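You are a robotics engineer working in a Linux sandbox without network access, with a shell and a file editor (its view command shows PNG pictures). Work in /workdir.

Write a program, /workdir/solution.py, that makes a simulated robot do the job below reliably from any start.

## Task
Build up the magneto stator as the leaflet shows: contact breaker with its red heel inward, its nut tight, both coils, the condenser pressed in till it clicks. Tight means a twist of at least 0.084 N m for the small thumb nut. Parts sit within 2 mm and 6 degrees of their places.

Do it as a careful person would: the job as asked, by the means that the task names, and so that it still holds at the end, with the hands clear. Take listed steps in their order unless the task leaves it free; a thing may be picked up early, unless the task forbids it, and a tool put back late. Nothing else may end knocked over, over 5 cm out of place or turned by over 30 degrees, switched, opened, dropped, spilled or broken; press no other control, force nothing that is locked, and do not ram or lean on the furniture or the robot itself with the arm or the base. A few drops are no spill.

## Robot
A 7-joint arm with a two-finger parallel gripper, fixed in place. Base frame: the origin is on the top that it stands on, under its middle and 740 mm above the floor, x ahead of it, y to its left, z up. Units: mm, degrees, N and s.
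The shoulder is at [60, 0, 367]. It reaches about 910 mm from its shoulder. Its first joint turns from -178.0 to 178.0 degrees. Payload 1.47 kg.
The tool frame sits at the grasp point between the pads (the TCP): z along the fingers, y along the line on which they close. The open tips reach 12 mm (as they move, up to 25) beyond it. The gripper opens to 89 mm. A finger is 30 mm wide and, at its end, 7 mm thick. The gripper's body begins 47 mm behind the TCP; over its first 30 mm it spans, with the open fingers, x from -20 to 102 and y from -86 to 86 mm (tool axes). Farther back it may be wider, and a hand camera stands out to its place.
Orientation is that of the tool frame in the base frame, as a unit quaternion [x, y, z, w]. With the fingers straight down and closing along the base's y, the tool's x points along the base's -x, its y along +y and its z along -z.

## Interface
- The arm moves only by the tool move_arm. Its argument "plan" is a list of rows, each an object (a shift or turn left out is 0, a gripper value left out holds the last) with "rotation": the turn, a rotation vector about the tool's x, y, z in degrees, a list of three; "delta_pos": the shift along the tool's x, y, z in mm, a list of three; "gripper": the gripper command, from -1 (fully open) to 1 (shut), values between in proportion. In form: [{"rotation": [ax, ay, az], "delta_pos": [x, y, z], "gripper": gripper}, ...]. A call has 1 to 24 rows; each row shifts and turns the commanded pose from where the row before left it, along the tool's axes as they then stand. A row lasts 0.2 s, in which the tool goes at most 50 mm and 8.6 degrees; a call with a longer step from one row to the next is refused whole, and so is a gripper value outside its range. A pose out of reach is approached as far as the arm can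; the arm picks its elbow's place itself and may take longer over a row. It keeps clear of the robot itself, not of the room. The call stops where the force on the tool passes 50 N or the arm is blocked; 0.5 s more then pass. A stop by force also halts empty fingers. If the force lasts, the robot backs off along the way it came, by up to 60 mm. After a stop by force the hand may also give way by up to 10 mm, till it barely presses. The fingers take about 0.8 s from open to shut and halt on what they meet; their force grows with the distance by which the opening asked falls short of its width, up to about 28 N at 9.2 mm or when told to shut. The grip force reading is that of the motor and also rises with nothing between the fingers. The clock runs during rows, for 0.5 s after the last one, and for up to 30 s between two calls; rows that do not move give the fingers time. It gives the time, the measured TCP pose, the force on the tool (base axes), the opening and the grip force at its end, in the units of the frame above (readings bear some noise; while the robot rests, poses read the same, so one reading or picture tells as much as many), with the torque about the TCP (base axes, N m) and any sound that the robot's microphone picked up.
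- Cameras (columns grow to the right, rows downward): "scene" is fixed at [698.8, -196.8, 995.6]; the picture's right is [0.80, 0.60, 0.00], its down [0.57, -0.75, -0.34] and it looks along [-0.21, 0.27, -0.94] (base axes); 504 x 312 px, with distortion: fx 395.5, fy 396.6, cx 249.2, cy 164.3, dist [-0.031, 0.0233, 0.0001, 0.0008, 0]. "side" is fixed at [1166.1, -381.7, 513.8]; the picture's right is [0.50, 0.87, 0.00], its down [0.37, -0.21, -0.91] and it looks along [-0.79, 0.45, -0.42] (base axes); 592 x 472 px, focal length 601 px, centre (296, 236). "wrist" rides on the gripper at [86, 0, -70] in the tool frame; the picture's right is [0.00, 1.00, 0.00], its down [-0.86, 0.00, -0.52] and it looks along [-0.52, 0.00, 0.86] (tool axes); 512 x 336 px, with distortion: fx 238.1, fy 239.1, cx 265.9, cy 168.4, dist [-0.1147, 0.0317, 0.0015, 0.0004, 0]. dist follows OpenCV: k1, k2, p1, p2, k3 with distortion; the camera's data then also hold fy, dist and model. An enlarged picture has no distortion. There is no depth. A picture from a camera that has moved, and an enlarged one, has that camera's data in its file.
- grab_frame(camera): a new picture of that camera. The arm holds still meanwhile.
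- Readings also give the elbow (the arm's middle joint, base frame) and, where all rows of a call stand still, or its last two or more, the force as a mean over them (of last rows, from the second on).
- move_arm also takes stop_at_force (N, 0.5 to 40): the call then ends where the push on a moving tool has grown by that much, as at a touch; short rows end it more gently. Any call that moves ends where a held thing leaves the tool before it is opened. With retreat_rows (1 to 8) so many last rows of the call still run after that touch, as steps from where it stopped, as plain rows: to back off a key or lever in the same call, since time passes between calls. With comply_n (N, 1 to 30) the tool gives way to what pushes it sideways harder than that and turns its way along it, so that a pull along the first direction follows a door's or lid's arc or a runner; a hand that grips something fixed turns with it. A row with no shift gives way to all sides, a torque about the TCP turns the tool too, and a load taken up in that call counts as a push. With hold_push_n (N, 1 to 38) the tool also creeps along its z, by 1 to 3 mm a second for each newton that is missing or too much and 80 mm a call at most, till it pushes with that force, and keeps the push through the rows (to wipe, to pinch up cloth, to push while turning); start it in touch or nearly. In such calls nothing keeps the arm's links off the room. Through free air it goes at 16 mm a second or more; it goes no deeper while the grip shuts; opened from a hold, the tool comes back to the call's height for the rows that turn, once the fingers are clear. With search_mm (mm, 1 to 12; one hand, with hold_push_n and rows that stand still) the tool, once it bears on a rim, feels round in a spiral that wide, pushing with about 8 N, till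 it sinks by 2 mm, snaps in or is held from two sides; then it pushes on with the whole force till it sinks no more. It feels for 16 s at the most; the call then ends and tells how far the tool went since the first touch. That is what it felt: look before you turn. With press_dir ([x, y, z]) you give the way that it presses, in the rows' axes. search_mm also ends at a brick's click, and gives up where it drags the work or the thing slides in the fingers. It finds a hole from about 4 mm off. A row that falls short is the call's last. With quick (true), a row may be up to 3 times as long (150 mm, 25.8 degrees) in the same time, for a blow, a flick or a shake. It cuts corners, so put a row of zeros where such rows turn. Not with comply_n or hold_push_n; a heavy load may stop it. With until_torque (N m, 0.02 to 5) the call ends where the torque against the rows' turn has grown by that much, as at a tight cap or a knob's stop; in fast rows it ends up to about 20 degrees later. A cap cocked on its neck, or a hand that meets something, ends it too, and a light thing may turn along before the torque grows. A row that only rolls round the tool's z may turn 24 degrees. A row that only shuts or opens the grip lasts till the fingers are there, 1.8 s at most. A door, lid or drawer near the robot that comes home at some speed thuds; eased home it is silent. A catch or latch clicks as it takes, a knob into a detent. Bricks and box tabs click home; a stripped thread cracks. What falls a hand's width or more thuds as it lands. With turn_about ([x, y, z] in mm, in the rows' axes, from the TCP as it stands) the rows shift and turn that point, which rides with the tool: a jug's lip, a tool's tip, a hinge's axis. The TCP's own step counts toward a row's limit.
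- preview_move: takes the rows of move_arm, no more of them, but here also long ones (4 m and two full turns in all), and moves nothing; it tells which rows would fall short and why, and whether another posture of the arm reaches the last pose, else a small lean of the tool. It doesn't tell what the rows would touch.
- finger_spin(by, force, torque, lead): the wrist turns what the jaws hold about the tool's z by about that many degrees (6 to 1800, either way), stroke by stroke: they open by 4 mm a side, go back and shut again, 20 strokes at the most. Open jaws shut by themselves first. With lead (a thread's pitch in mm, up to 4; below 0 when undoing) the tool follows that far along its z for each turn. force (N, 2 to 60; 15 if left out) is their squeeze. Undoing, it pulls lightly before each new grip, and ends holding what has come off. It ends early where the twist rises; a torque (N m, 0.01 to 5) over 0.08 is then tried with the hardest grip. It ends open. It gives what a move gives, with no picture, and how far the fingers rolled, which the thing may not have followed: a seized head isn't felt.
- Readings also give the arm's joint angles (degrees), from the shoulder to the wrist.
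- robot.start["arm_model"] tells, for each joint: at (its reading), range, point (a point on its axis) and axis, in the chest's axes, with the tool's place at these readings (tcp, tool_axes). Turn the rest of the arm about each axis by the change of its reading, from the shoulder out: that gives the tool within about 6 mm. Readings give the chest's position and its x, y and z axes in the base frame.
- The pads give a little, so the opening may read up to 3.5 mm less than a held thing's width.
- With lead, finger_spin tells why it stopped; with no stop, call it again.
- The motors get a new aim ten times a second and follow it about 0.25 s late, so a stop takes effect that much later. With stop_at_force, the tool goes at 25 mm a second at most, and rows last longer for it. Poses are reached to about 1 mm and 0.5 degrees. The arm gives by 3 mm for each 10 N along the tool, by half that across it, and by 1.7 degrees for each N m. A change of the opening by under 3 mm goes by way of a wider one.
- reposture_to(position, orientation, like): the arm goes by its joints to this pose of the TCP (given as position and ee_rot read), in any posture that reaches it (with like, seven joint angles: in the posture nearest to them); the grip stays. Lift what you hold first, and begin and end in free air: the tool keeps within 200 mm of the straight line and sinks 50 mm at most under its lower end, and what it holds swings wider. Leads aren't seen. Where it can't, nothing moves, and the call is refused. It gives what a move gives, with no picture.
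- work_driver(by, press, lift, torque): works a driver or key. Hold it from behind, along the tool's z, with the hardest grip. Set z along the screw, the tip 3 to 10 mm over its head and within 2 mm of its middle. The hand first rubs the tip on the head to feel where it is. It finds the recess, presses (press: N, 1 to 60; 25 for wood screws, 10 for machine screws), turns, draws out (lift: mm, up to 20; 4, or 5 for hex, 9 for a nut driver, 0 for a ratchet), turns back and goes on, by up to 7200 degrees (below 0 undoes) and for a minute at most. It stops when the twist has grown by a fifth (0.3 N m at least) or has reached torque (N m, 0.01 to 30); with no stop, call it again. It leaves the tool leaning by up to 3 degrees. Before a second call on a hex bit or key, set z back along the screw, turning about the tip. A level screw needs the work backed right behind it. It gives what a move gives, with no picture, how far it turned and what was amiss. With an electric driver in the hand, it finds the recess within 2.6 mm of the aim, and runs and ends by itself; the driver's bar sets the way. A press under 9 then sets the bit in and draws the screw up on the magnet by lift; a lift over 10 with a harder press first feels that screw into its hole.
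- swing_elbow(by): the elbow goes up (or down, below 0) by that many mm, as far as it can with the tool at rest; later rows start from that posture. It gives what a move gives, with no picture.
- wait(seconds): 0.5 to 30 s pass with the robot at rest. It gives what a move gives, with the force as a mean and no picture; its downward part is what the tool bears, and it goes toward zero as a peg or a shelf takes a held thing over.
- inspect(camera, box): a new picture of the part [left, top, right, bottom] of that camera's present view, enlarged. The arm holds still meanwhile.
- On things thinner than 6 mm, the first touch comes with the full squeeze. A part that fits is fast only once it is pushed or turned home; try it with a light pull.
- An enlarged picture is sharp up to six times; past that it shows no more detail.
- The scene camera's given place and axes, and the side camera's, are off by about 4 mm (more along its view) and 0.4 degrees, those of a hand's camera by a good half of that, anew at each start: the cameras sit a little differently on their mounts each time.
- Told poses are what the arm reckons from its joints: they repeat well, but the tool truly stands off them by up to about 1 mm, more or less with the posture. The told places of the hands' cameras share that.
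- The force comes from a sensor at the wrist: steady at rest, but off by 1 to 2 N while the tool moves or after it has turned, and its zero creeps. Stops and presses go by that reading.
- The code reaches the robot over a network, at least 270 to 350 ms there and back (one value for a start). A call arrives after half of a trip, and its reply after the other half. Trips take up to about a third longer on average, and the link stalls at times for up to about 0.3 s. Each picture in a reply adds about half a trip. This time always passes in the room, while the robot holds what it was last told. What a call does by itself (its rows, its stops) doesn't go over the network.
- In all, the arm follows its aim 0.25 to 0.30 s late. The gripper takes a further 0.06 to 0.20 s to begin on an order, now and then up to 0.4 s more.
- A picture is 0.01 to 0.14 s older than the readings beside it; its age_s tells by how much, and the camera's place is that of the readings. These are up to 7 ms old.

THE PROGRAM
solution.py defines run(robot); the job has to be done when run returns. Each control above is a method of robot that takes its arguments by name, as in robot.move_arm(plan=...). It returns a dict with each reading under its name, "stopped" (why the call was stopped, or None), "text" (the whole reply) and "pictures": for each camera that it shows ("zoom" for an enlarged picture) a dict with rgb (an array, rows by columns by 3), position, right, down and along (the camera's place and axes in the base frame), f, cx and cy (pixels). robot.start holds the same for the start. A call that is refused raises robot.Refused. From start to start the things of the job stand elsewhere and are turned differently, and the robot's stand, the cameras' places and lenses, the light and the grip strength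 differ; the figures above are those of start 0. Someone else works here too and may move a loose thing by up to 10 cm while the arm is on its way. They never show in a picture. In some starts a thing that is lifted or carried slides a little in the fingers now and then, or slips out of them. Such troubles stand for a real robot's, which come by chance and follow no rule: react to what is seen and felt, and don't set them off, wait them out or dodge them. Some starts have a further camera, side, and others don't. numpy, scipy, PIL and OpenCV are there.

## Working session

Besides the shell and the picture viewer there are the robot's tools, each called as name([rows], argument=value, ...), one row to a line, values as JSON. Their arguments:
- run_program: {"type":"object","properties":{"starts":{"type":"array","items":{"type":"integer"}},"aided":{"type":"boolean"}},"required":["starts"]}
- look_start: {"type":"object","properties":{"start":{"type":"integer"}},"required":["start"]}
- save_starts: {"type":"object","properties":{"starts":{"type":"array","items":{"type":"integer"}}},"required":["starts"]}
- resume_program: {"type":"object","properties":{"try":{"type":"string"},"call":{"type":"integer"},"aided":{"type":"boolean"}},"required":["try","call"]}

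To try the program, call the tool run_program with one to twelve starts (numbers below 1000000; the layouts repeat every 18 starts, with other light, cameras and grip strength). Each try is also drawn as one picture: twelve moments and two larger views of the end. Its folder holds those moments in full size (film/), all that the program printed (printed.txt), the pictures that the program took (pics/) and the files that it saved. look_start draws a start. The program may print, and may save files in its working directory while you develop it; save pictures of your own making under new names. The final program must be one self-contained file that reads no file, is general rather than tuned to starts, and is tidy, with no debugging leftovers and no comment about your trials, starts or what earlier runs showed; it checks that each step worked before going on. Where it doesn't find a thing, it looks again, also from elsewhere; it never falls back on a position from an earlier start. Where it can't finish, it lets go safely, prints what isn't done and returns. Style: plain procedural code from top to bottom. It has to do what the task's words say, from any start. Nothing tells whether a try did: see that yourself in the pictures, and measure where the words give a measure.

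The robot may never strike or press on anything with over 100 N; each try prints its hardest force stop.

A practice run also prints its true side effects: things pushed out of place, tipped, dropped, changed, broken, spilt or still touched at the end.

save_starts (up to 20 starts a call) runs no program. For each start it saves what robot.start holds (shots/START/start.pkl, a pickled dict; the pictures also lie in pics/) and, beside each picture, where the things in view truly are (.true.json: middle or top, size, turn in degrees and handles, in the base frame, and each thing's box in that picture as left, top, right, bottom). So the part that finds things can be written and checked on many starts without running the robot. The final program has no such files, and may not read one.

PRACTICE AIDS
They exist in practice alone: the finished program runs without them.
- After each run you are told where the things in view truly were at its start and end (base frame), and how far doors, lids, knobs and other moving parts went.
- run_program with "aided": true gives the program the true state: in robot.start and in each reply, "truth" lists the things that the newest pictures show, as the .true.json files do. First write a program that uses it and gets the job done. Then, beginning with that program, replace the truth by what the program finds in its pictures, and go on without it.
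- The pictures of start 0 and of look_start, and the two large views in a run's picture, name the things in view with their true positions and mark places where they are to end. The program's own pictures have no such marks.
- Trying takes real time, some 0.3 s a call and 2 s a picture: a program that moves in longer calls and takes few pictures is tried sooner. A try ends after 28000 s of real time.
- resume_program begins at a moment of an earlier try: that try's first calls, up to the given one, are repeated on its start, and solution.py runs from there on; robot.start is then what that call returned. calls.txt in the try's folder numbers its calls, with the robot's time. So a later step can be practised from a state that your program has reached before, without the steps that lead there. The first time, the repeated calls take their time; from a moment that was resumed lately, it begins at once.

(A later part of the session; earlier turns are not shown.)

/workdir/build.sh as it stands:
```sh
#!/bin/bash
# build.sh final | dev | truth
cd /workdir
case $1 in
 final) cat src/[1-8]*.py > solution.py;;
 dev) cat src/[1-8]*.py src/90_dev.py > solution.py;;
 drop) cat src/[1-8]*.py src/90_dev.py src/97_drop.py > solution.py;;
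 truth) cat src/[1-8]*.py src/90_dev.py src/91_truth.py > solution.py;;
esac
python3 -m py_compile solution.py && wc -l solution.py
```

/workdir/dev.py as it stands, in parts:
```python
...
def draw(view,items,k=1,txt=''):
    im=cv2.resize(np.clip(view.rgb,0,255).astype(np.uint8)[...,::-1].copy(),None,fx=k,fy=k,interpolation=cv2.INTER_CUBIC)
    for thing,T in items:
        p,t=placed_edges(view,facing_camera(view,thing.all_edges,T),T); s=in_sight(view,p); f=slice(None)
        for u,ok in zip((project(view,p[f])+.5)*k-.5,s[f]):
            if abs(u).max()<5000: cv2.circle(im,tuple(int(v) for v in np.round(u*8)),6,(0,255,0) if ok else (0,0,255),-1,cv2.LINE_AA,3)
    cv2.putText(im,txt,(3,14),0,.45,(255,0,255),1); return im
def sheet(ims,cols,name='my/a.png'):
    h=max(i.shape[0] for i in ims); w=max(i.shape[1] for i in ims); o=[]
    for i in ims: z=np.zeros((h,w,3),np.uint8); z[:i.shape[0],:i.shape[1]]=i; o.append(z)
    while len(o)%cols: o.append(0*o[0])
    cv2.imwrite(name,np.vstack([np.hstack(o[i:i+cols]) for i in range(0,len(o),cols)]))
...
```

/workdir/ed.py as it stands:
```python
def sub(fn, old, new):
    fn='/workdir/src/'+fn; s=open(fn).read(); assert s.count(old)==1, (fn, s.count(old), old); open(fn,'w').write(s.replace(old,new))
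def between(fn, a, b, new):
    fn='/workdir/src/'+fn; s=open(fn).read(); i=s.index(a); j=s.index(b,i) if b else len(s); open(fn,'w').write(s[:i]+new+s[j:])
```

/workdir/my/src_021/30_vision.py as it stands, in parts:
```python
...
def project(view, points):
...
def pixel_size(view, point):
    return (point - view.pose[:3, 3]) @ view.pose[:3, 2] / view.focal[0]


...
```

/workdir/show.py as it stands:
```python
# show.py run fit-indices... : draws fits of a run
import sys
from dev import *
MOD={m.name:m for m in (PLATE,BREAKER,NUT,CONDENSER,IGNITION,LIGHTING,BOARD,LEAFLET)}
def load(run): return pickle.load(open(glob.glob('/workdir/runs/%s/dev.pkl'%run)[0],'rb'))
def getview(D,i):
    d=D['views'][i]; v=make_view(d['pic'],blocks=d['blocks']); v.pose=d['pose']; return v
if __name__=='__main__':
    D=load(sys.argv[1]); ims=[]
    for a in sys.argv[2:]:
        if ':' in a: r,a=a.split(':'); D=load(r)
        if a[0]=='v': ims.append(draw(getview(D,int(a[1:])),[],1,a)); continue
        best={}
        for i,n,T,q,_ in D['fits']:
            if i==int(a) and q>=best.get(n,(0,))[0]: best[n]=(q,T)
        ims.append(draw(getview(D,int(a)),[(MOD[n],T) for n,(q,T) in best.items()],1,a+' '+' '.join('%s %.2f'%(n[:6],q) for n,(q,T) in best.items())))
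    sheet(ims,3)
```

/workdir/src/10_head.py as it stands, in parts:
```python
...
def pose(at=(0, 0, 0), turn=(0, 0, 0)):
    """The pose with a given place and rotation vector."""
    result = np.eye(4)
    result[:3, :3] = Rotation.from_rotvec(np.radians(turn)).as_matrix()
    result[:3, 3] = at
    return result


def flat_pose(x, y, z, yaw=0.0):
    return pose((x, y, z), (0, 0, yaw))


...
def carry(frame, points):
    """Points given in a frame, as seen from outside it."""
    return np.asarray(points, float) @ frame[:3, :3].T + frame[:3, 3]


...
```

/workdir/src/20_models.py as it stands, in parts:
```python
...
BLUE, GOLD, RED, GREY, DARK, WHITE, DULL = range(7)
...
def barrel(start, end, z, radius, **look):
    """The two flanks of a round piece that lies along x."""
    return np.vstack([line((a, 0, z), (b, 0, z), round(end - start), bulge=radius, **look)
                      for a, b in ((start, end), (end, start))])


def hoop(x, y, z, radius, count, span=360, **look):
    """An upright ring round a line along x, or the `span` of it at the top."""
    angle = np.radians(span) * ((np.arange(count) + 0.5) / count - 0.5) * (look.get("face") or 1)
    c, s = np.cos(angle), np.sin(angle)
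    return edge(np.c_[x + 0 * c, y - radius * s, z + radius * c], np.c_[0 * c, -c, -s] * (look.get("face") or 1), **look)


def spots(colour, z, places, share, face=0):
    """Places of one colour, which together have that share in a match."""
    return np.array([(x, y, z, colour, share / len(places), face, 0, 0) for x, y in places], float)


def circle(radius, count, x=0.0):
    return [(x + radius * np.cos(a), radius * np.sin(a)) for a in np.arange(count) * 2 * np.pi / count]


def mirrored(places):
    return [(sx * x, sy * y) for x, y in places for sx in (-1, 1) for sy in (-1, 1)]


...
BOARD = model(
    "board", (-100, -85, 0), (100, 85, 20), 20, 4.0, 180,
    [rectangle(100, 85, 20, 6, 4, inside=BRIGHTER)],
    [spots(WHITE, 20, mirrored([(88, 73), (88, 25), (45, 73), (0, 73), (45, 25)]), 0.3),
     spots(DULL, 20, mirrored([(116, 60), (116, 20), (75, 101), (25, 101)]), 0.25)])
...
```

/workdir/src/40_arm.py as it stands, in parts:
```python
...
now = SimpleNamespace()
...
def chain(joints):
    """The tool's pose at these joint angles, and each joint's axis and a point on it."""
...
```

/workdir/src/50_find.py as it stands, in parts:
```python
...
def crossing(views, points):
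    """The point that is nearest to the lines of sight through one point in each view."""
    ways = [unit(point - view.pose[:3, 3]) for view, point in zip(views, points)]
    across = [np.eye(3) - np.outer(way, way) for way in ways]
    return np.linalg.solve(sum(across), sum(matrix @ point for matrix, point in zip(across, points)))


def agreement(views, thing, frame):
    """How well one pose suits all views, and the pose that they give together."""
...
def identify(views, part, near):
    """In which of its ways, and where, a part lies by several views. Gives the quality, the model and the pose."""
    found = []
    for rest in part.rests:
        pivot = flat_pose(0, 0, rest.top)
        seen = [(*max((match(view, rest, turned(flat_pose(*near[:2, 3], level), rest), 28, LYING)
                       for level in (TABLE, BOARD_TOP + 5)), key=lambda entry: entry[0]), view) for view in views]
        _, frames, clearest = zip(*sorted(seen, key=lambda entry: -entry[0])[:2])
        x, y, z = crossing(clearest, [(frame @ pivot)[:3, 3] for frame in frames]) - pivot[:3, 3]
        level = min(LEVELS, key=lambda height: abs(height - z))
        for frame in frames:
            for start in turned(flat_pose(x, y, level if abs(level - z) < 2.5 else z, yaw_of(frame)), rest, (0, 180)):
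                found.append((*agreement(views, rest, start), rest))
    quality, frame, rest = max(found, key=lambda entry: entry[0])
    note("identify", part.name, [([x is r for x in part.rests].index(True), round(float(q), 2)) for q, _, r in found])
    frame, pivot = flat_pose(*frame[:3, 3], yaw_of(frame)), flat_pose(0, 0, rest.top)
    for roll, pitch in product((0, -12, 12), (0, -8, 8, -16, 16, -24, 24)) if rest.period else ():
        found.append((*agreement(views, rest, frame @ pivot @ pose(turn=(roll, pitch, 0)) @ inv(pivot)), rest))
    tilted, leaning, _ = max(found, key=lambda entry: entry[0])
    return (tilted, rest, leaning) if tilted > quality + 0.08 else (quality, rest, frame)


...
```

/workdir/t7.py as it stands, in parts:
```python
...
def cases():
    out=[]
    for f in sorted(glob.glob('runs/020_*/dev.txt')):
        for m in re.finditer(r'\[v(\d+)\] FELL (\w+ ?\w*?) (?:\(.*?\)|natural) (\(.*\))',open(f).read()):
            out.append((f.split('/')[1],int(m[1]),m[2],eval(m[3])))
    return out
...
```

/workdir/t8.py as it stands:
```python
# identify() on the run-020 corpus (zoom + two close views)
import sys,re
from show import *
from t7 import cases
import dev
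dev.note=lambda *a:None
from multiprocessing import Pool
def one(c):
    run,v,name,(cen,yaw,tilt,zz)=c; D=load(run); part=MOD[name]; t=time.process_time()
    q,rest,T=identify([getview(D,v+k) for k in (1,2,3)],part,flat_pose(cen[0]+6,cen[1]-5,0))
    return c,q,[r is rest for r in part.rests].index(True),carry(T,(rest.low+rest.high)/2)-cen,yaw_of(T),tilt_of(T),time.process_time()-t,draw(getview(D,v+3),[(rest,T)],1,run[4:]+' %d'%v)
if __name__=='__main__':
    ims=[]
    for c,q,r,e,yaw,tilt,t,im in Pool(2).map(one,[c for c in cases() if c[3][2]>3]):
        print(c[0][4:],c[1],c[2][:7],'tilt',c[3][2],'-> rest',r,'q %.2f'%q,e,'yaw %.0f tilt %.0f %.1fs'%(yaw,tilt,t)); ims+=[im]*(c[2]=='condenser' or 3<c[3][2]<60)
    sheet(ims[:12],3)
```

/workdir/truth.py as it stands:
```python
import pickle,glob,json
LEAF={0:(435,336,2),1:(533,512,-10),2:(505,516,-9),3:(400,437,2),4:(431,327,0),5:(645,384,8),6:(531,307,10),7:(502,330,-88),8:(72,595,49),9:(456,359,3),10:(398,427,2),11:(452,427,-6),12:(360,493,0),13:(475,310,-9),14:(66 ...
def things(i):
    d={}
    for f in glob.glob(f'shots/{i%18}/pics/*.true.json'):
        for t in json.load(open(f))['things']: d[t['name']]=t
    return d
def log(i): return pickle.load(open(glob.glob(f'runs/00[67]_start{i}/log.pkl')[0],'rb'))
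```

```bash
cd /workdir; python3 - <<'E'
from ed import *
sub('30_vision.py','return (point - view.pose[:3, 3]) @ view.pose[:3, 2] / view.focal[0]','return max((point - view.pose[:3, 3]) @ view.pose[:3, 2], 30) / view.focal[0]')
sub('50_find.py','across = [np.eye(3) - np.outer(way, way) for way in ways]','across = [1.005 * np.eye(3) - np.outer(way, way) for way in ways]')
sub('50_find.py','level if abs(level - z) < 2.5 else z,','level if abs(level - z) < 2.5 else np.clip(z, 0, 60),')
E
python3 t8.py
```

```text
start0 41 ignitio tilt 180 -> rest 0 q 0.86 [-0.56 -0.45  0.19] yaw 91 tilt 0 3.7s
start1 28 condens tilt 90 -> rest 1 q 0.77 [-1.51 -2.03 -0.04] yaw -154 tilt 0 3.1s
start10 32 condens tilt 90 -> rest 1 q 0.72 [-1.58 -1.12 -0.21] yaw -108 tilt 0 3.0s
start10 43 ignitio tilt 180 -> rest 0 q 0.85 [-0.97 -0.35 -0.02] yaw 173 tilt 0 3.6s
start11 28 condens tilt 90 -> rest 1 q 0.69 [-0.41  3.25 -0.13] yaw 78 tilt 0 3.0s
start11 37 ignitio tilt 90 -> rest 1 q 0.69 [-0.25  0.44 -0.14] yaw -34 tilt 0 3.6s
start12 41 ignitio tilt 16 -> rest 0 q 0.64 [-1.1  -2.07 -3.86] yaw -31 tilt 20 3.5s
start15 16 contact tilt 180 -> rest 1 q 0.88 [-0.27 -0.43 -0.07] yaw 32 tilt 0 4.8s
start15 25 thumb n tilt 90 -> rest 1 q 0.77 [-0.5   0.32 -0.43] yaw 121 tilt 0 3.3s
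start15 43 ignitio tilt 90 -> rest 1 q 0.68 [-0.59 -0.05  0.09] yaw -98 tilt 0 4.0s
start15 54 lightin tilt 4 -> rest 0 q 0.80 [-1.45 -0.35 -3.54] yaw -152 tilt 0 3.6s
start3 29 condens tilt 90 -> rest 1 q 0.73 [-0.09 -0.51 -0.23] yaw -79 tilt 0 2.9s
start3 47 lightin tilt 90 -> rest 2 q 0.75 [ 0.13 -0.44  0.19] yaw -84 tilt 0 3.5s
start4 18 contact tilt 90 -> rest 3 q 0.66 [ 0.04  0.48 -0.09] yaw -138 tilt 0 4.8s
start4 34 condens tilt 90 -> rest 1 q 0.74 [-0.48  1.04 -0.05] yaw 180 tilt 0 3.6s
start4 43 ignitio tilt 90 -> rest 1 q 0.70 [-0.42  0.16 -0.13] yaw 175 tilt 0 3.7s
start6 32 condens tilt 90 -> rest 1 q 0.78 [-2.15 -2.62 -0.11] yaw -135 tilt 0 3.6s
start6 41 ignitio tilt 90 -> rest 1 q 0.73 [-0.65 -0.04 -0.07] yaw 175 tilt 0 3.9s
start6 52 lightin tilt 180 -> rest 0 q 0.87 [-0.64 -0.11 -0.03] yaw -156 tilt 0 3.8s
start9 31 condens tilt 90 -> rest 1 q 0.76 [-3.11 -0.4  -0.09] yaw -174 tilt 0 3.9s
start9 47 lightin tilt 180 -> rest 0 q 0.88 [ 0.17 -0.61  0.09] yaw 107 tilt 0 3.8s
```

View /workdir/my/a.png

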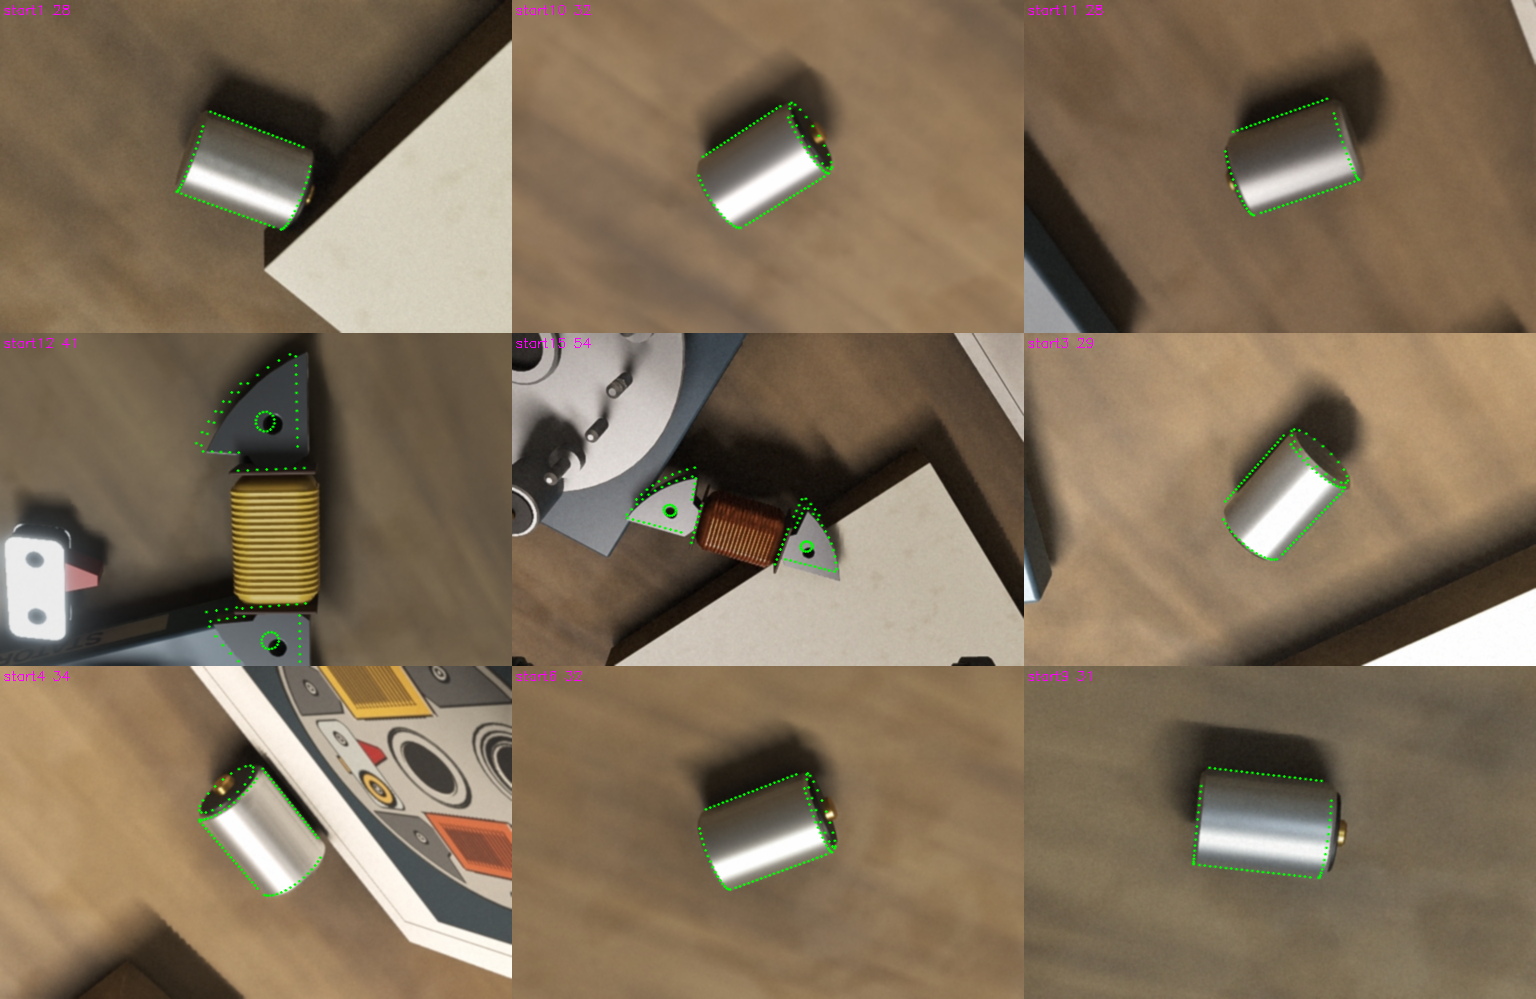

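```bash
cd /workdir; python3 - <<'E'
from ed import *
between('20_models.py','    [barrel(-11, 11, 9, 9.05)','    18, (-4, 0, 0)','''    [barrel(-11, 11, 9, 9.05), hoop(-12, 0, 9, 9, 16, 130), hoop(11.3, 0, 9, 9, 16, 130), hoop(-13, 0, 9, 8.3, 16, face=-1),
     hoop(12.6, 0, 9, 7.55, 16, 130), hoop(14.5, 0, 9, 2.45, 12, 240, weight=2), barrel(12.6, 14.4, 9, 2.45, weight=2)],
    [spots(GREY, 17, mirrored([(3, 3), (9, 3)]), 0.15), spots(GOLD, 10, circle(0.5, 3, 14), 0.15),
     spots(GOLD, 10, circle(0.5, 3, -14.5), -0.1), spots(DARK, 11, [(12.6, -5), (12.6, 5)], 0.1, face=1),
     spots(GREY, 9, [(-13, -5), (-13, 0), (-13, 5)], 0.1, face=-1)]),
''')
E
cat > t9.py <<'E'
from t8 import *
def two(c):
    run,v,name,(cen,yaw,tilt,zz)=c; D=load(run); part=MOD[name]; V=[getview(D,v+k) for k in (1,2,3)]
    q,rest,T=identify(V,part,flat_pose(cen[0]+6,cen[1]-5,0))
    q2=max(agreement(V,rest,T@flat_pose(dx,0,0,180))[0] for dx in (-2,-1,0,1))
    ims=[]
    for view in V[1:]:
        im=draw(view,[(rest,T)],1,''); u=project(view,carry(T,[(17,0,9),(23,0,9)])).astype(int); cv2.arrowedLine(im,tuple(u[0]),tuple(u[1]),(255,0,255),1)
        m=project(view,carry(T,(0,0,9))).astype(int); ims.append(np.pad(im,((130,130),(130,130),(0,0)))[m[1]:m[1]+260,m[0]:m[0]+260])
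    return c,q,q2,carry(T,(rest.low+rest.high)/2)-cen,ims
if __name__=='__main__':
    I=[]
    for c,q,q2,e,ims in Pool(2).map(two,[c for c in cases() if c[3][2]>3 and c[2] in ('condenser','thumb nut')]): print(c[0][4:],c[2],'%.2f %.2f'%(q,q2),e); I+=ims
    sheet(I,6)
E
python3 t9.py
```

```text
start1 condenser 0.59 0.59 [ 0.7  -0.84  0.21]
start10 condenser 0.70 0.52 [-0.89  0.95 -0.08]
start11 condenser 0.60 0.54 [-0.83  1.2  -0.05]
start15 thumb nut 0.77 0.60 [-0.5   0.32 -0.43]
start3 condenser 0.64 0.56 [-0.02 -0.42 -0.08]
start4 condenser 0.68 0.58 [-0.52  1.12  0.  ]
start6 condenser 0.76 0.57 [-0.49 -0.95  0.1 ]
start9 condenser 0.68 0.58 [-1.12 -0.12 -0.02]
```

View /workdir/my/a.png

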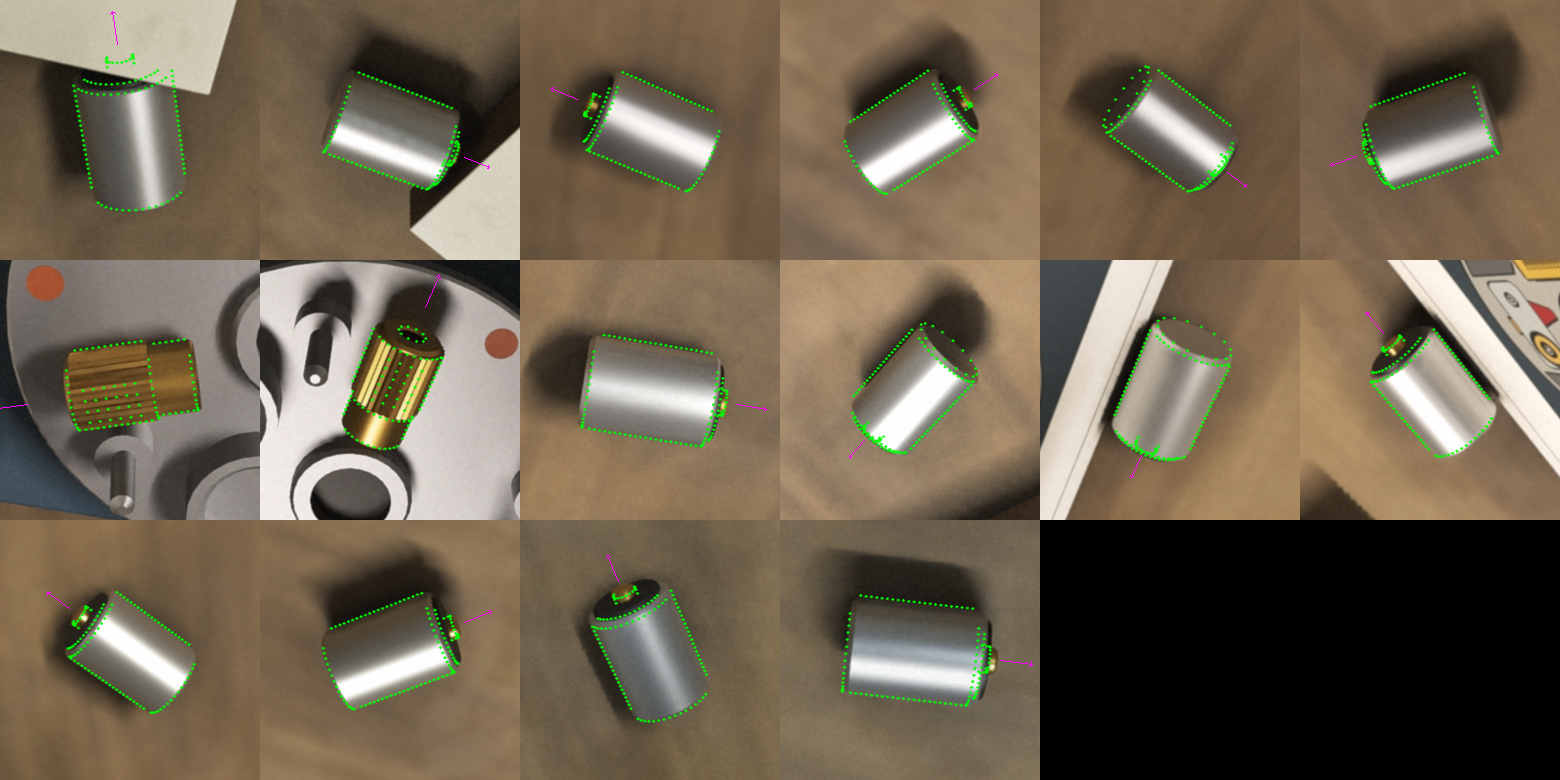

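```bash
cd /workdir; ./build.sh drop
```

```text
1508 solution.py
```

run_program(starts=[0,1,4,15], aided=true)

```text
start 0: the program ran to its end; ended at 432 s after 278 calls; force stops 0; side effects: st light is still touched; picture: runs/021_start0/film.png
truly, at the start (base frame, mm): stator plate middle [507.0, -23.0, 26.0], turned 74.0 degrees; ignition coil middle [183.0, 130.0, 30.0], turned 158.0 degrees; lighting coil middle [748.0, 148.0, 30.0], turned 160.0 degrees; contact breaker middle [296.0, 50.0, 32.0], turned 9.0 degrees; small thumb nut middle [295.0, 123.0, 31.0], turned 1.0 degrees; condenser middle [646.0, 71.0, 34.0], turned 173.0 degrees; stator parts board middle [261.0, 82.0, 14.0], turned 2.0 degrees
truly, at the end (base frame, mm): stator plate middle [441.0, -11.0, 26.0], turned 65.0 degrees; ignition coil middle [183.0, 130.0, 30.0], turned 158.0 degrees; lighting coil middle [728.0, 152.0, 84.0], turned 160.0 degrees; contact breaker middle [465.0, -22.0, 36.0], turned 65.0 degrees; small thumb nut middle [472.0, -17.0, 56.0], turned -99.0 degrees; condenser middle [669.0, 164.0, 29.0], turned -162.0 degrees; stator fittings board middle [719.0, 107.0, 10.0], turned -13.0 degrees; stator leaflet middle [435.0, 336.0, 133.0], turned 2.0 degrees
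The hand may not be clear: reposture_to was refused: it found no way there; nothing moved.
Not done: condenser, ignition coil, lighting coil (reposture_to was refused: it found no way there; nothing moved).

start 1: the program ran to its end; ended at 139 s after 86 calls; force stops 0; side effects: st points is still touched; picture: runs/021_start1/film.png
truly, at the start (base frame, mm): stator plate middle [453.0, 218.0, 26.0], turned 8.0 degrees; ignition coil middle [192.0, 194.0, 30.0], turned 67.0 degrees; lighting coil middle [709.0, 238.0, 30.0], turned 12.0 degrees; contact breaker middle [287.0, 218.0, 32.0], turned 25.0 degrees; small thumb nut middle [267.0, 287.0, 31.0], turned 17.0 degrees; condenser middle [692.0, 321.0, 34.0], turned -23.0 degrees; stator leaflet middle [533.0, 512.0, 133.0], turned -10.0 degrees; stator parts board middle [245.0, 239.0, 14.0], turned 17.0 degrees; stator fittings board middle [690.0, 257.0, 10.0], turned 5.0 degrees
truly, at the end (base frame, mm): stator plate middle [453.0, 218.0, 26.0], turned 8.0 degrees; ignition coil middle [192.0, 194.0, 30.0], turned 67.0 degrees; lighting coil middle [709.0, 238.0, 30.0], turned 12.0 degrees; contact breaker middle [382.0, 201.0, 133.0], turned 104.0 degrees; small thumb nut middle [267.0, 288.0, 31.0], turned 17.0 degrees; condenser middle [692.0, 321.0, 34.0], turned -23.0 degrees; stator parts board middle [245.0, 239.0, 14.0], turned 17.0 degrees; stator leaflet middle [533.0, 512.0, 133.0], turned -10.0 degrees; stator fittings board middle [690.0, 257.0, 10.0], turned 5.0 degrees
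The hand may not be clear: reposture_to was refused: it found no way there; nothing moved.
Not done: contact breaker, thumb nut, condenser, ignition coil, lighting coil (reposture_to was refused: it found no way there; nothing moved).

start 4: the program ran to its end; ended at 759 s after 459 calls; force stops 0; side effects: none; picture: runs/021_start4/film.png
truly, at the start (base frame, mm): stator plate middle [517.0, 103.0, 26.0], turned -76.0 degrees; ignition coil middle [269.0, 117.0, 30.0], turned 148.0 degrees; lighting coil middle [722.0, 91.0, 30.0], turned -5.0 degrees; contact breaker middle [297.0, 44.0, 32.0], turned -12.0 degrees; small thumb nut middle [322.0, 112.0, 31.0], turned -20.0 degrees; condenser middle [628.0, 18.0, 34.0], turned 131.0 degrees
truly, at the end (base frame, mm): stator plate middle [517.0, 103.0, 26.0], turned -75.0 degrees; ignition coil middle [269.0, 117.0, 30.0], turned 148.0 degrees; lighting coil middle [722.0, 91.0, 30.0], turned -5.0 degrees; contact breaker middle [491.0, 96.0, 36.0], turned -75.0 degrees; small thumb nut middle [489.0, 87.0, 56.0], turned 121.0 degrees; condenser middle [588.0, 42.0, 9.0], turned 94.0 degrees; stator fittings board middle [708.0, 90.0, 10.0], turned 3.0 degrees; stator leaflet middle [431.0, 327.0, 133.0], turned 0.0 degrees; stator parts board middle [276.0, 87.0, 14.0], turned -20.0 degrees
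Not done: condenser, ignition coil, lighting coil (there is no way to grip the condenser).

start 15: the program ran to its end; ended at 558 s after 332 calls; force stops 0; side effects: none; picture: runs/021_start15/film.png
truly, at the start (base frame, mm): stator plate middle [466.0, 131.0, 26.0], turned 101.0 degrees; ignition coil middle [211.0, 10.0, 30.0], turned 119.0 degrees; lighting coil middle [701.0, 90.0, 30.0], turned 150.0 degrees; contact breaker middle [299.0, 64.0, 32.0], turned 24.0 degrees; small thumb nut middle [279.0, 134.0, 31.0], turned 16.0 degrees; condenser middle [614.0, 40.0, 34.0], turned -166.0 degrees; stator leaflet middle [449.0, 331.0, 133.0], turned -3.0 degrees; stator parts board middle [257.0, 86.0, 14.0], turned 16.0 degrees; stator fittings board middle [678.0, 99.0, 10.0], turned -8.0 degrees
truly, at the end (base frame, mm): stator plate middle [466.0, 131.0, 26.0], turned 101.0 degrees; ignition coil middle [211.0, 10.0, 30.0], turned 119.0 degrees; lighting coil middle [701.0, 90.0, 30.0], turned 150.0 degrees; contact breaker middle [492.0, 136.0, 36.0], turned 101.0 degrees; small thumb nut middle [425.0, 200.0, 6.0], turned 81.0 degrees; condenser middle [614.0, 40.0, 34.0], turned -166.0 degrees; stator leaflet middle [449.0, 331.0, 133.0], turned -3.0 degrees; stator parts board middle [257.0, 86.0, 14.0], turned 16.0 degrees; stator fittings board middle [678.0, 99.0, 10.0], turned -8.0 degrees
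Not done: thumb nut, condenser, ignition coil, lighting coil (there is no way to grip the thumb nut).
```

```bash
cd /workdir; cat > lg.sh <<'E'
#!/bin/bash
# lg.sh RUN : recovery-related lines
grep -hE "TROUBLE|\] (grip|examine|IS|set_down|sighting|BOARD)|Error|^cpu" runs/$1/dev.txt | sed -E 's/np.float(32|64)//g; s/ +/ /g' | uniq | cut -c1-${2:-150}
E
chmod +x lg.sh; for s in 0 1; do echo == $s; ./lg.sh 021_start$s | awk '!s[$0]++' | head -40; done
```

```text
== 0
[v5] BOARD [728.61 103.5 0. 0. 0. 165. ] [727.17 102.21 -0. -0. 0. 167.01]
[v5] BOARD [273.61 78.5 0. 0. 0. 0. ] [271.95 80.74 -0. -0. -0. 0.99]
[v8] TROUBLE the plate has moved
[v15] grip contact breaker 11.34 4.00 True 0 36 [ 11.51 10.42 0. 167.78 1.8 5.8 0.79]
[v17] grip contact breaker 11.20 8.00 True 0 36 [ 12.07 9.66 0. 166.54 1.8 11.8 1.05]
[v19] grip contact breaker 11.20 8.00 True 0 36 [ 12.05 9.71 0. 166.51 1.8 11.78 1.04]
[v21] TROUBLE reposture_to was refused: it found no way there; nothing moved
[v21] set_down contact breaker 0 13.28 [679.92 155.96 20. -0. 0. 17.01] [14.56 61.43 0. 67.9 -0.25 58.25 -1.75]
[v25] sighting wrist 0 0.88 0.80 [676.92 155.96 10. 0. 0. 15. ]
[v25] sighting wrist 1 0.62 0.80 [681.72 165.56 10. 0. 0. 115. ]
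[v25] sighting wrist 3 0.59 0.80 [753.12 143.96 10. 0. 0. 155. ]
[v25] sighting wrist 2 0.57 0.80 [734.52 137.36 10. -0. -0. -90. ]
[v28] examine contact breaker 0 0.88 [679.25 156.11 20.02 0. 0. 16.77]
[v29] IS contact breaker ([679.0, 160.0, 25.0], 17.0, 0) [678.16 159.7 25.02]
[v29] grip contact breaker 1.31 0.00 True 0 36 [14.49 55.02 0. 82.05 0. 42.94 -2.28]
[v38] grip thumb nut 4.99 4.00 True 0 25 [ 6.93 11.42 15. 164.95 -17.33 8.36 -156. ]
[v40] grip thumb nut 4.15 4.00 True 0 25 [ 6.96 11.44 15. 164.82 -17.11 8.47 -156.2 ]
[v42] TROUBLE reposture_to was refused: it found no way there; nothing moved
[v42] set_down thumb nut 0 13.70 [669.38 164.41 20. 0. -0. 167.29] [ 14.55 56.15 0. 77.21 1.77 51.01 -153.65]
[v46] sighting wrist 0 0.75 0.67 [665.77 163.2 10. 0. 0. 0. ]
[v46] sighting wrist 0 0.43 0.67 [638.09 63.31 10. 0. 0. 0. ]
[v46] sighting wrist 1 0.35 0.67 [664.39 166.28 10. 0. 0. -70. ]
[v46] sighting wrist 1 0.29 0.67 [745.47 135.1 10. 0. 0. -15. ]
[v49] examine thumb nut 0 0.75 [668.23 163.99 19.9 0. 0. 2.24]
[v50] IS thumb nut ([669.0, 163.0, 31.0], -26.0, 0) [668.23 163.99 30.4 ]
[v50] grip thumb nut 0.02 0.00 True 0 25 [ 15.08 52.54 0. 84.76 0. 42.7 -122.16]
[v57] grip condenser 0.03 0.00 True 0 30 [ 6.46 47.12 0. 95.12 0. 37.76 -68.54]
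[v59] grip condenser 0.01 0.00 True 0 30 [ 6.89 46.09 0. 97.35 0. 36.56 -68.11]
[v61] grip condenser 0.01 0.00 True 0 30 [ 6.85 46.06 0. 97.41 0. 36.53 -68.15]
[v63] TROUBLE dev drop
[v67] sighting wrist 0 0.65 0.42 [439.82 -10.04 10. 0. 0. 0. ]
[v68] sighting wrist 1 0.60 0.82 [536.66 176.16 10. 0. 0. -20. ]
[v68] sighting wrist 1 0.52 0.82 [432.73 -12.82 10. 0. 0. -60. ]
[v68] sighting wrist 0 0.48 0.82 [449.53 -24.6 10. 0. 0. 0. ]
[v71] examine condenser 1 0.65 [533.72 181.79 -0.11 0. 0. -23.75]
[v72] IS condenser ([535.0, 181.0, 9.0], -114.0, 90) [534.64 181.38 8.89]
[v72] grip condenser 80.25 0.00 False 0 30.00 [ 20.9 39.37 0. 117.61 0.01 23.02 -135.35]
[v72] set_down condenser 0 6.68 [668.21 165.49 20. 0. 0. -72.77] [ 15.09 53.65 0. 84.35 0.21 41.91 -92.5 ]
[v74] sighting wrist 1 0.55 0.52 [755.51 175.61 10. 0. 0. 160. ]
[v75] sighting wrist 1 0.50 0.52 [737.8 118.67 10. 0. 0. 70. ]
== 1
[v5] BOARD [684.62 260.86 0. 0. 0. 5. ] [689.54 259.4 0. 0. 0. 4.47]
[v5] BOARD [244.62 245.86 0. 0. 0. 15. ] [244.34 246.92 0. 0. 0. 16.16]
[v8] grip contact breaker 4.51 4.00 True 0 36 [ 45.25 16.36 0. 155.2 6.89 12.23 -165.3 ]
[v10] grip contact breaker 4.05 4.00 True 0 36 [ 44.19 16.01 0. 156.01 6.57 11.82 -166.75]
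[v12] TROUBLE dev drop
[v16] sighting wrist 3 0.61 0.75 [383.41 203.96 10. 0. 0. 175. ]
[v16] sighting wrist 1 0.59 0.75 [396.95 207.98 10. 0. 0. 100. ]
[v16] sighting wrist 0 0.58 0.75 [396.26 213.5 10. 0. 0. 100. ]
[v16] sighting wrist 2 0.57 0.75 [381.85 200.31 10. 0. 0. -5. ]
[v19] examine contact breaker 2 0.56 [381.24 197.8 0.01 0. 0. -7.82]
[v20] IS contact breaker ([382.0, 202.0, 15.0], 84.0, 90) [381.75 201.52 15.01]
[v20] grip contact breaker 220.69 40.00 False 0 36.50 [ 64.53 46.52 0. 149.94 56.6 -47.21 21.58]
[v20] set_down contact breaker 0 12.15 [629.78 203.65 20. 0. 0. -54.82] [ 31.97 51.84 0. 91.7 -56.77 50.55 129.89]
[v20] TROUBLE reposture_to was refused: it found no way there; nothing moved
[v20] set_down contact breaker 0 12.49 [629.78 203.65 20. 0. 0. -54.82] [ 31.97 51.84 0. 91.7 -56.77 50.55 129.89]
[v20] set_down contact breaker 0 12.48 [629.78 203.65 20. 0. 0. -54.82] [ 31.97 51.84 0. 91.7 -56.77 50.55 129.89]
cpu 19.8 wall 181
```

```bash
cd /workdir; echo == 0; ./lg.sh 021_start0 | awk '!s[$0]++' | tail -n +41 | grep -v sighting;  for s in 4 15; do echo == $s; ./lg.sh 021_start$s | grep -v "sighting\|BOARD" | sed 's/\[v[0-9]*\] //' | awk '!s[$0]++' | head -24; done; grep -B3 -A3 "v21. TROUBLE" runs/021_start0/dev.txt | cut -c1-160; grep -n "reposture" runs/021_start0/calls.txt | sed -n '8,12p' | cut -c1-300
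```

```text
== 0
[v80] examine condenser 1 0.48 [749.05 143.6 27.11 0. 0. 70.72]
[v81] IS condenser ([669.0, 164.0, 29.0], -162.0, 90) [749.38 144.54 36.11]
[v81] grip condenser 338.64 20.00 False 0 40.00 [ 13.55 57.19 0. 81.84 -24.95 26.11 -126.09]
[v81] set_down condenser 0 9.29 [ 669.98 165.14 20. -0. 0. -132.73] [ 9.19 65.37 0. 60.2 17.11 68.51 43.55]
[v81] TROUBLE reposture_to was refused: it found no way there; nothing moved
[v81] set_down condenser 0 9.25 [ 669.98 165.14 20. -0. 0. -132.73] [ 9.19 65.37 0. 60.2 17.11 68.51 43.55]
[v81] set_down condenser 0 9.26 [ 669.98 165.14 20. -0. 0. -132.73] [ 9.19 65.37 0. 60.2 17.11 68.51 43.55]
cpu 42.1 wall 591
== 4
grip contact breaker 8.47 8.00 True 0 36 [ -7.01 9.9 15. 167.33 1.37 10.61 -160.8 ]
grip contact breaker 8.04 8.00 True 0 36 [ -7.75 10.12 15. 166.88 0.4 10.88 -160.75]
TROUBLE dev drop
examine contact breaker 3 0.68 [440.12 72.47 -0.06 0. 0. -82.64]
IS contact breaker ([440.0, 72.0, 12.0], 8.0, 90) [440.12 72.47 11.94]
grip contact breaker 71.20 0.00 False 0 22.00 [ -10.99 30.02 15. 141.25 -38.11 12.12 -147.8 ]
set_down contact breaker 0 36.52 [645.85 86.96 20. 0. 0. -87.13] [ -4.81 49.37 15. 95.59 -18.98 37.58 -162.39]
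examine contact breaker 3 0.70 [646.67 87.27 19.92 0. 0. -87.37]
IS contact breaker ([647.0, 86.0, 32.0], 3.0, 90) [646.67 87.27 31.92]
grip contact breaker 1.97 25.00 False 55 42 [ 0.2 49.63 0. 93.38 37.03 44.52 59.04]
set_down contact breaker 55 4.18 [652.54 78.94 24.1 -27.32 -50.24 -52.49] [ 15.63 45.91 0. 101.86 -54.99 35.52 119.23]
examine contact breaker 0 0.84 [647.31 87.86 19.93 0. 0. 32.71]
IS contact breaker ([645.0, 91.0, 25.0], 33.0, 0) [645.28 91.02 24.93]
grip contact breaker 1.05 0.00 True 0 36 [ 8.76 47.42 0. 96.85 -0. 35.73 -23.95]
grip thumb nut 4.68 4.00 True 0 25 [ 20.33 12.69 0. 161.72 -22.56 8.55 147.72]
grip thumb nut 4.13 4.00 True 0 25 [ 20.49 12.71 0. 161.74 -22.58 8.53 147.91]
TROUBLE reposture_to was refused: it found no way there; nothing moved
set_down thumb nut 0 11.22 [ 644.81 131.93 20. 0. 0. -117.11] [ 13.57 48.99 0. 90.97 -4.07 42.74 133.85]
examine thumb nut 1 0.41 [719.54 93.97 31.05 0. 0. 174.8 ]
IS thumb nut ([645.0, 131.0, 31.0], -33.0, 0) False
examine thumb nut 0 0.74 [644.37 131.52 20. 0. 0. -4.2 ]
IS thumb nut ([645.0, 131.0, 31.0], -33.0, 0) [644.37 131.52 30.5 ]
grip thumb nut 0.01 0.00 True 0 25 [ 12.66 47.36 0. 94.7 -0. 37.94 -118.14]
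grip condenser 0.07 0.00 True 0 30 [ 2.05 42.66 0. 103.75 -0. 33.59 92.05]
== 15
grip contact breaker 5.74 4.00 True 0 36 [ -11.32 11.32 15. 166.8 -35.47 7.38 -164.52]
grip contact breaker 8.97 4.00 True 0 36 [ -9.02 11.19 15. 166.86 -34.23 7.38 -164.28]
grip contact breaker 9.02 4.00 True 0 36 [ -9.06 11.26 15. 166.86 -34.65 7.34 -163.86]
TROUBLE reposture_to was refused: it found no way there; nothing moved
set_down contact breaker 0 12.76 [618.94 93.66 20. -0. 0. 22.05] [ 9.97 45.34 0. 99.78 -0.49 38.48 169. ]
examine contact breaker 0 0.88 [619.03 93.26 19.91 0. 0. 22.13]
IS contact breaker ([618.0, 97.0, 25.0], 22.0, 0) [617.62 96.73 24.91]
grip contact breaker 1.18 0.00 True 0 36 [ 9.83 43.62 0. 104.29 0. 32.09 -12.31]
grip thumb nut 4.98 4.00 True 0 25 [ 9.49 11.13 15. 165.32 -29.27 8.77 -171.58]
grip thumb nut 5.80 4.00 True 0 25 [ 28.79 10.08 0. 166.53 -16.96 7.12 165.68]
grip thumb nut 5.93 4.00 True 0 25 [ 28.75 10.09 0. 166.55 -17.07 7.08 165.74]
TROUBLE dev drop
examine thumb nut 1 0.74 [424.66 199.76 0.06 0. 0. -8.74]
IS thumb nut ([425.0, 200.0, 6.0], 81.0, 90) [424.66 199.76 6.56]
TROUBLE there is no way to grip the thumb nut
examine thumb nut 1 0.76 [424.44 199.81 0.07 0. 0. -8.68]
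IS thumb nut ([425.0, 200.0, 6.0], 81.0, 90) [424.44 199.81 6.57]
examine thumb nut 1 0.75 [424.64 199.67 0.06 0. 0. -8.8 ]
IS thumb nut ([425.0, 200.0, 6.0], 81.0, 90) [424.64 199.67 6.56]
examine thumb nut 1 0.75 [424.55 199.72 0.06 0. 0. -8.64]
IS thumb nut ([425.0, 200.0, 6.0], 81.0, 90) [424.55 199.72 6.56]
examine thumb nut 1 0.75 [424.54 199.86 0.05 0. 0. -8.5 ]
IS thumb nut ([425.0, 200.0, 6.0], 81.0, 90) [424.54 199.86 6.55]
examine thumb nut 1 0.76 [424.58 199.82 0.08 0. 0. -8.66]
[v20] held contact breaker 0.82 [ 0.87 -0.5  -0.01  0.03  0.24  0.25]
  > move_a5 t64 p[303.4, 51.0, 106.9] F[0.2, -0.2, 0.0] Tz-0.01 op23.6/27  
[v21] held contact breaker 0.81 [-0.04 -0.06 -0.28 -0.11  0.24  0.28]
[v21] TROUBLE reposture_to was refused: it found no way there; nothing moved
  > move_a1 t66 p[305.3, 50.9, 116.2] F[0.2, 0.0, -0.6] Tz0.0 op23.6/28  
[v21] set_down contact breaker 0 13.28 [679.92 155.96  20.    -0.     0.    17.01] [14.56 61.43  0.   67.9  -0.25 58.25 -1.75]
  > repost t69 p[686.8, 162.0, 107.0] F[-0.1, 0.0, 0.0] Tz0.0 op23.6/28  
35:35 50.5 s reposture_to
47:47 69.0 s reposture_to
56:56 85.0 s reposture_to
60:60 95.3 s reposture_to
63:63 100.5 s reposture_to
```

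```bash
cd /workdir; grep -n "no way to grip" runs/021_start4/dev.txt | head -1; grep -n "no way to grip" runs/021_start15/dev.txt | head -1; ./lg.sh 021_start4 | grep -v sighting| sed -n '25,36p'; A=$(grep "no way to grip" runs/021_start4/dev.txt | head -1 | sed -E 's/\[v([0-9]+).*/\1/'); B=$(grep "no way to grip" runs/021_start15/dev.txt | head -1 | sed -E 's/\[v([0-9]+).*/\1/'); python3 show.py 021_start0 v73 v74 021_start1:v20 021_start4:v$A v$((A-1)) 021_start15:v$((B-1))
cat > t10.py <<'E'
from dev import *
s=pickle.load(open('shots/0/start.pkl','rb')); now.arm=s['arm_model']; now.chest=pose(s['chest position']); now.shoulder=carry(now.chest,now.arm['point'][0])
if __name__=='__main__':
  for a,b in (([64.5,46.5,0,150,56.6,-47,21.6],[32,51.8,0,91.7,-56.8,50.5,130]),([13.5,57.2,0,81.8,-25,26,-126],[9.2,65.4,0,60.2,17,68.5,43.5])):
    a,b=np.array(a),np.array(b); P=np.array([chain(a+s*(b-a))[0][:3,3] for s in np.linspace(0,1,11)]); print(P.round().T)
E
python3 t10.py; grep -A2 "v20. set_down" runs/021_start1/dev.txt | head -3 | cut -c1-200;  grep -B4 -m1 "v20. set_down" runs/021_start1/dev.txt | cut -c1-200
```

```text
335:[v83] TROUBLE there is no way to grip the condenser
174:[v45] TROUBLE there is no way to grip the thumb nut
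[v61] grip thumb nut 0.01 0.00 True 0 25 [ 12.66 47.36 0. 94.7 -0. 37.94 -118.14]
[v68] grip condenser 0.07 0.00 True 0 30 [ 2.05 42.66 0. 103.75 -0. 33.59 92.05]
[v70] grip condenser 0.00 0.00 True 0 30 [ 1.91 42.93 0. 103.42 -0. 33.66 91.9 ]
[v72] TROUBLE dev drop
[v82] examine condenser 1 0.64 [ 588.55 42.67 0.05 -0. -0. -176.13]
[v83] IS condenser ([588.0, 42.0, 9.0], 94.0, 90) [587.55 42.6 9.05]
[v83] TROUBLE there is no way to grip the condenser
[v93] examine condenser 1 0.64 [ 588.73 42.87 0.04 -0. -0. -175.93]
[v94] IS condenser ([588.0, 42.0, 9.0], 94.0, 90) [587.74 42.8 9.04]
[v94] TROUBLE there is no way to grip the condenser
[v104] examine condenser 1 0.63 [ 588.74 42.78 0.04 -0. -0. -175.95]
[v105] IS condenser ([588.0, 42.0, 9.0], 94.0, 90) [587.75 42.7 9.04]
[[371. 371. 371. 372. 379. 395. 420. 458. 506. 565. 627.]
 [202. 257. 306. 344. 367. 375. 367. 345. 311. 266. 214.]
 [ 36.   1. -21. -33. -38. -38. -35. -26. -10.  17.  58.]]
[[743. 740. 736. 730. 723. 715. 706. 698. 689. 681. 673.]
 [147. 137. 129. 124. 122. 122. 125. 131. 138. 148. 159.]
 [ 58.  54.  50.  47.  44.  43.  42.  42.  45.  48.  54.]]
[v20] set_down contact breaker 0 12.15 [629.78 203.65  20.     0.     0.   -54.82] [ 31.97  51.84   0.    91.7  -56.77  50.55 129.89]
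  > move_a1 t118 p[372.3, 202.8, 155.1] F[0.7, -0.8, -0.4] Tz0.07 op23.7/28  
[v20] TROUBLE reposture_to was refused: it found no way there; nothing moved
  > move_a1 t109 p[371.6, 203.0, 114.2] F[1.3, 0.6, -1.0] Tz-0.06 op36.8/0  
  > move_a16 t113 p[371.8, 203.0, 38.1] F[-0.7, -0.4, 2.5] Tz0.03 op36.8/0  
  > move_a3 t115 p[372.0, 202.5, 37.6] F[1.1, -2.2, 1.5] Tz0.04 op23.7/28  
  > move_a7 t117 p[372.8, 202.8, 115.4] F[-0.2, -0.4, -0.7] Tz0.04 op23.7/28  
[v20] set_down contact breaker 0 12.15 [629.78 203.65  20.     0.     0.   -54.82] [ 31.97  51.84   0.    91.7  -56.77  50.55 129.89]
```

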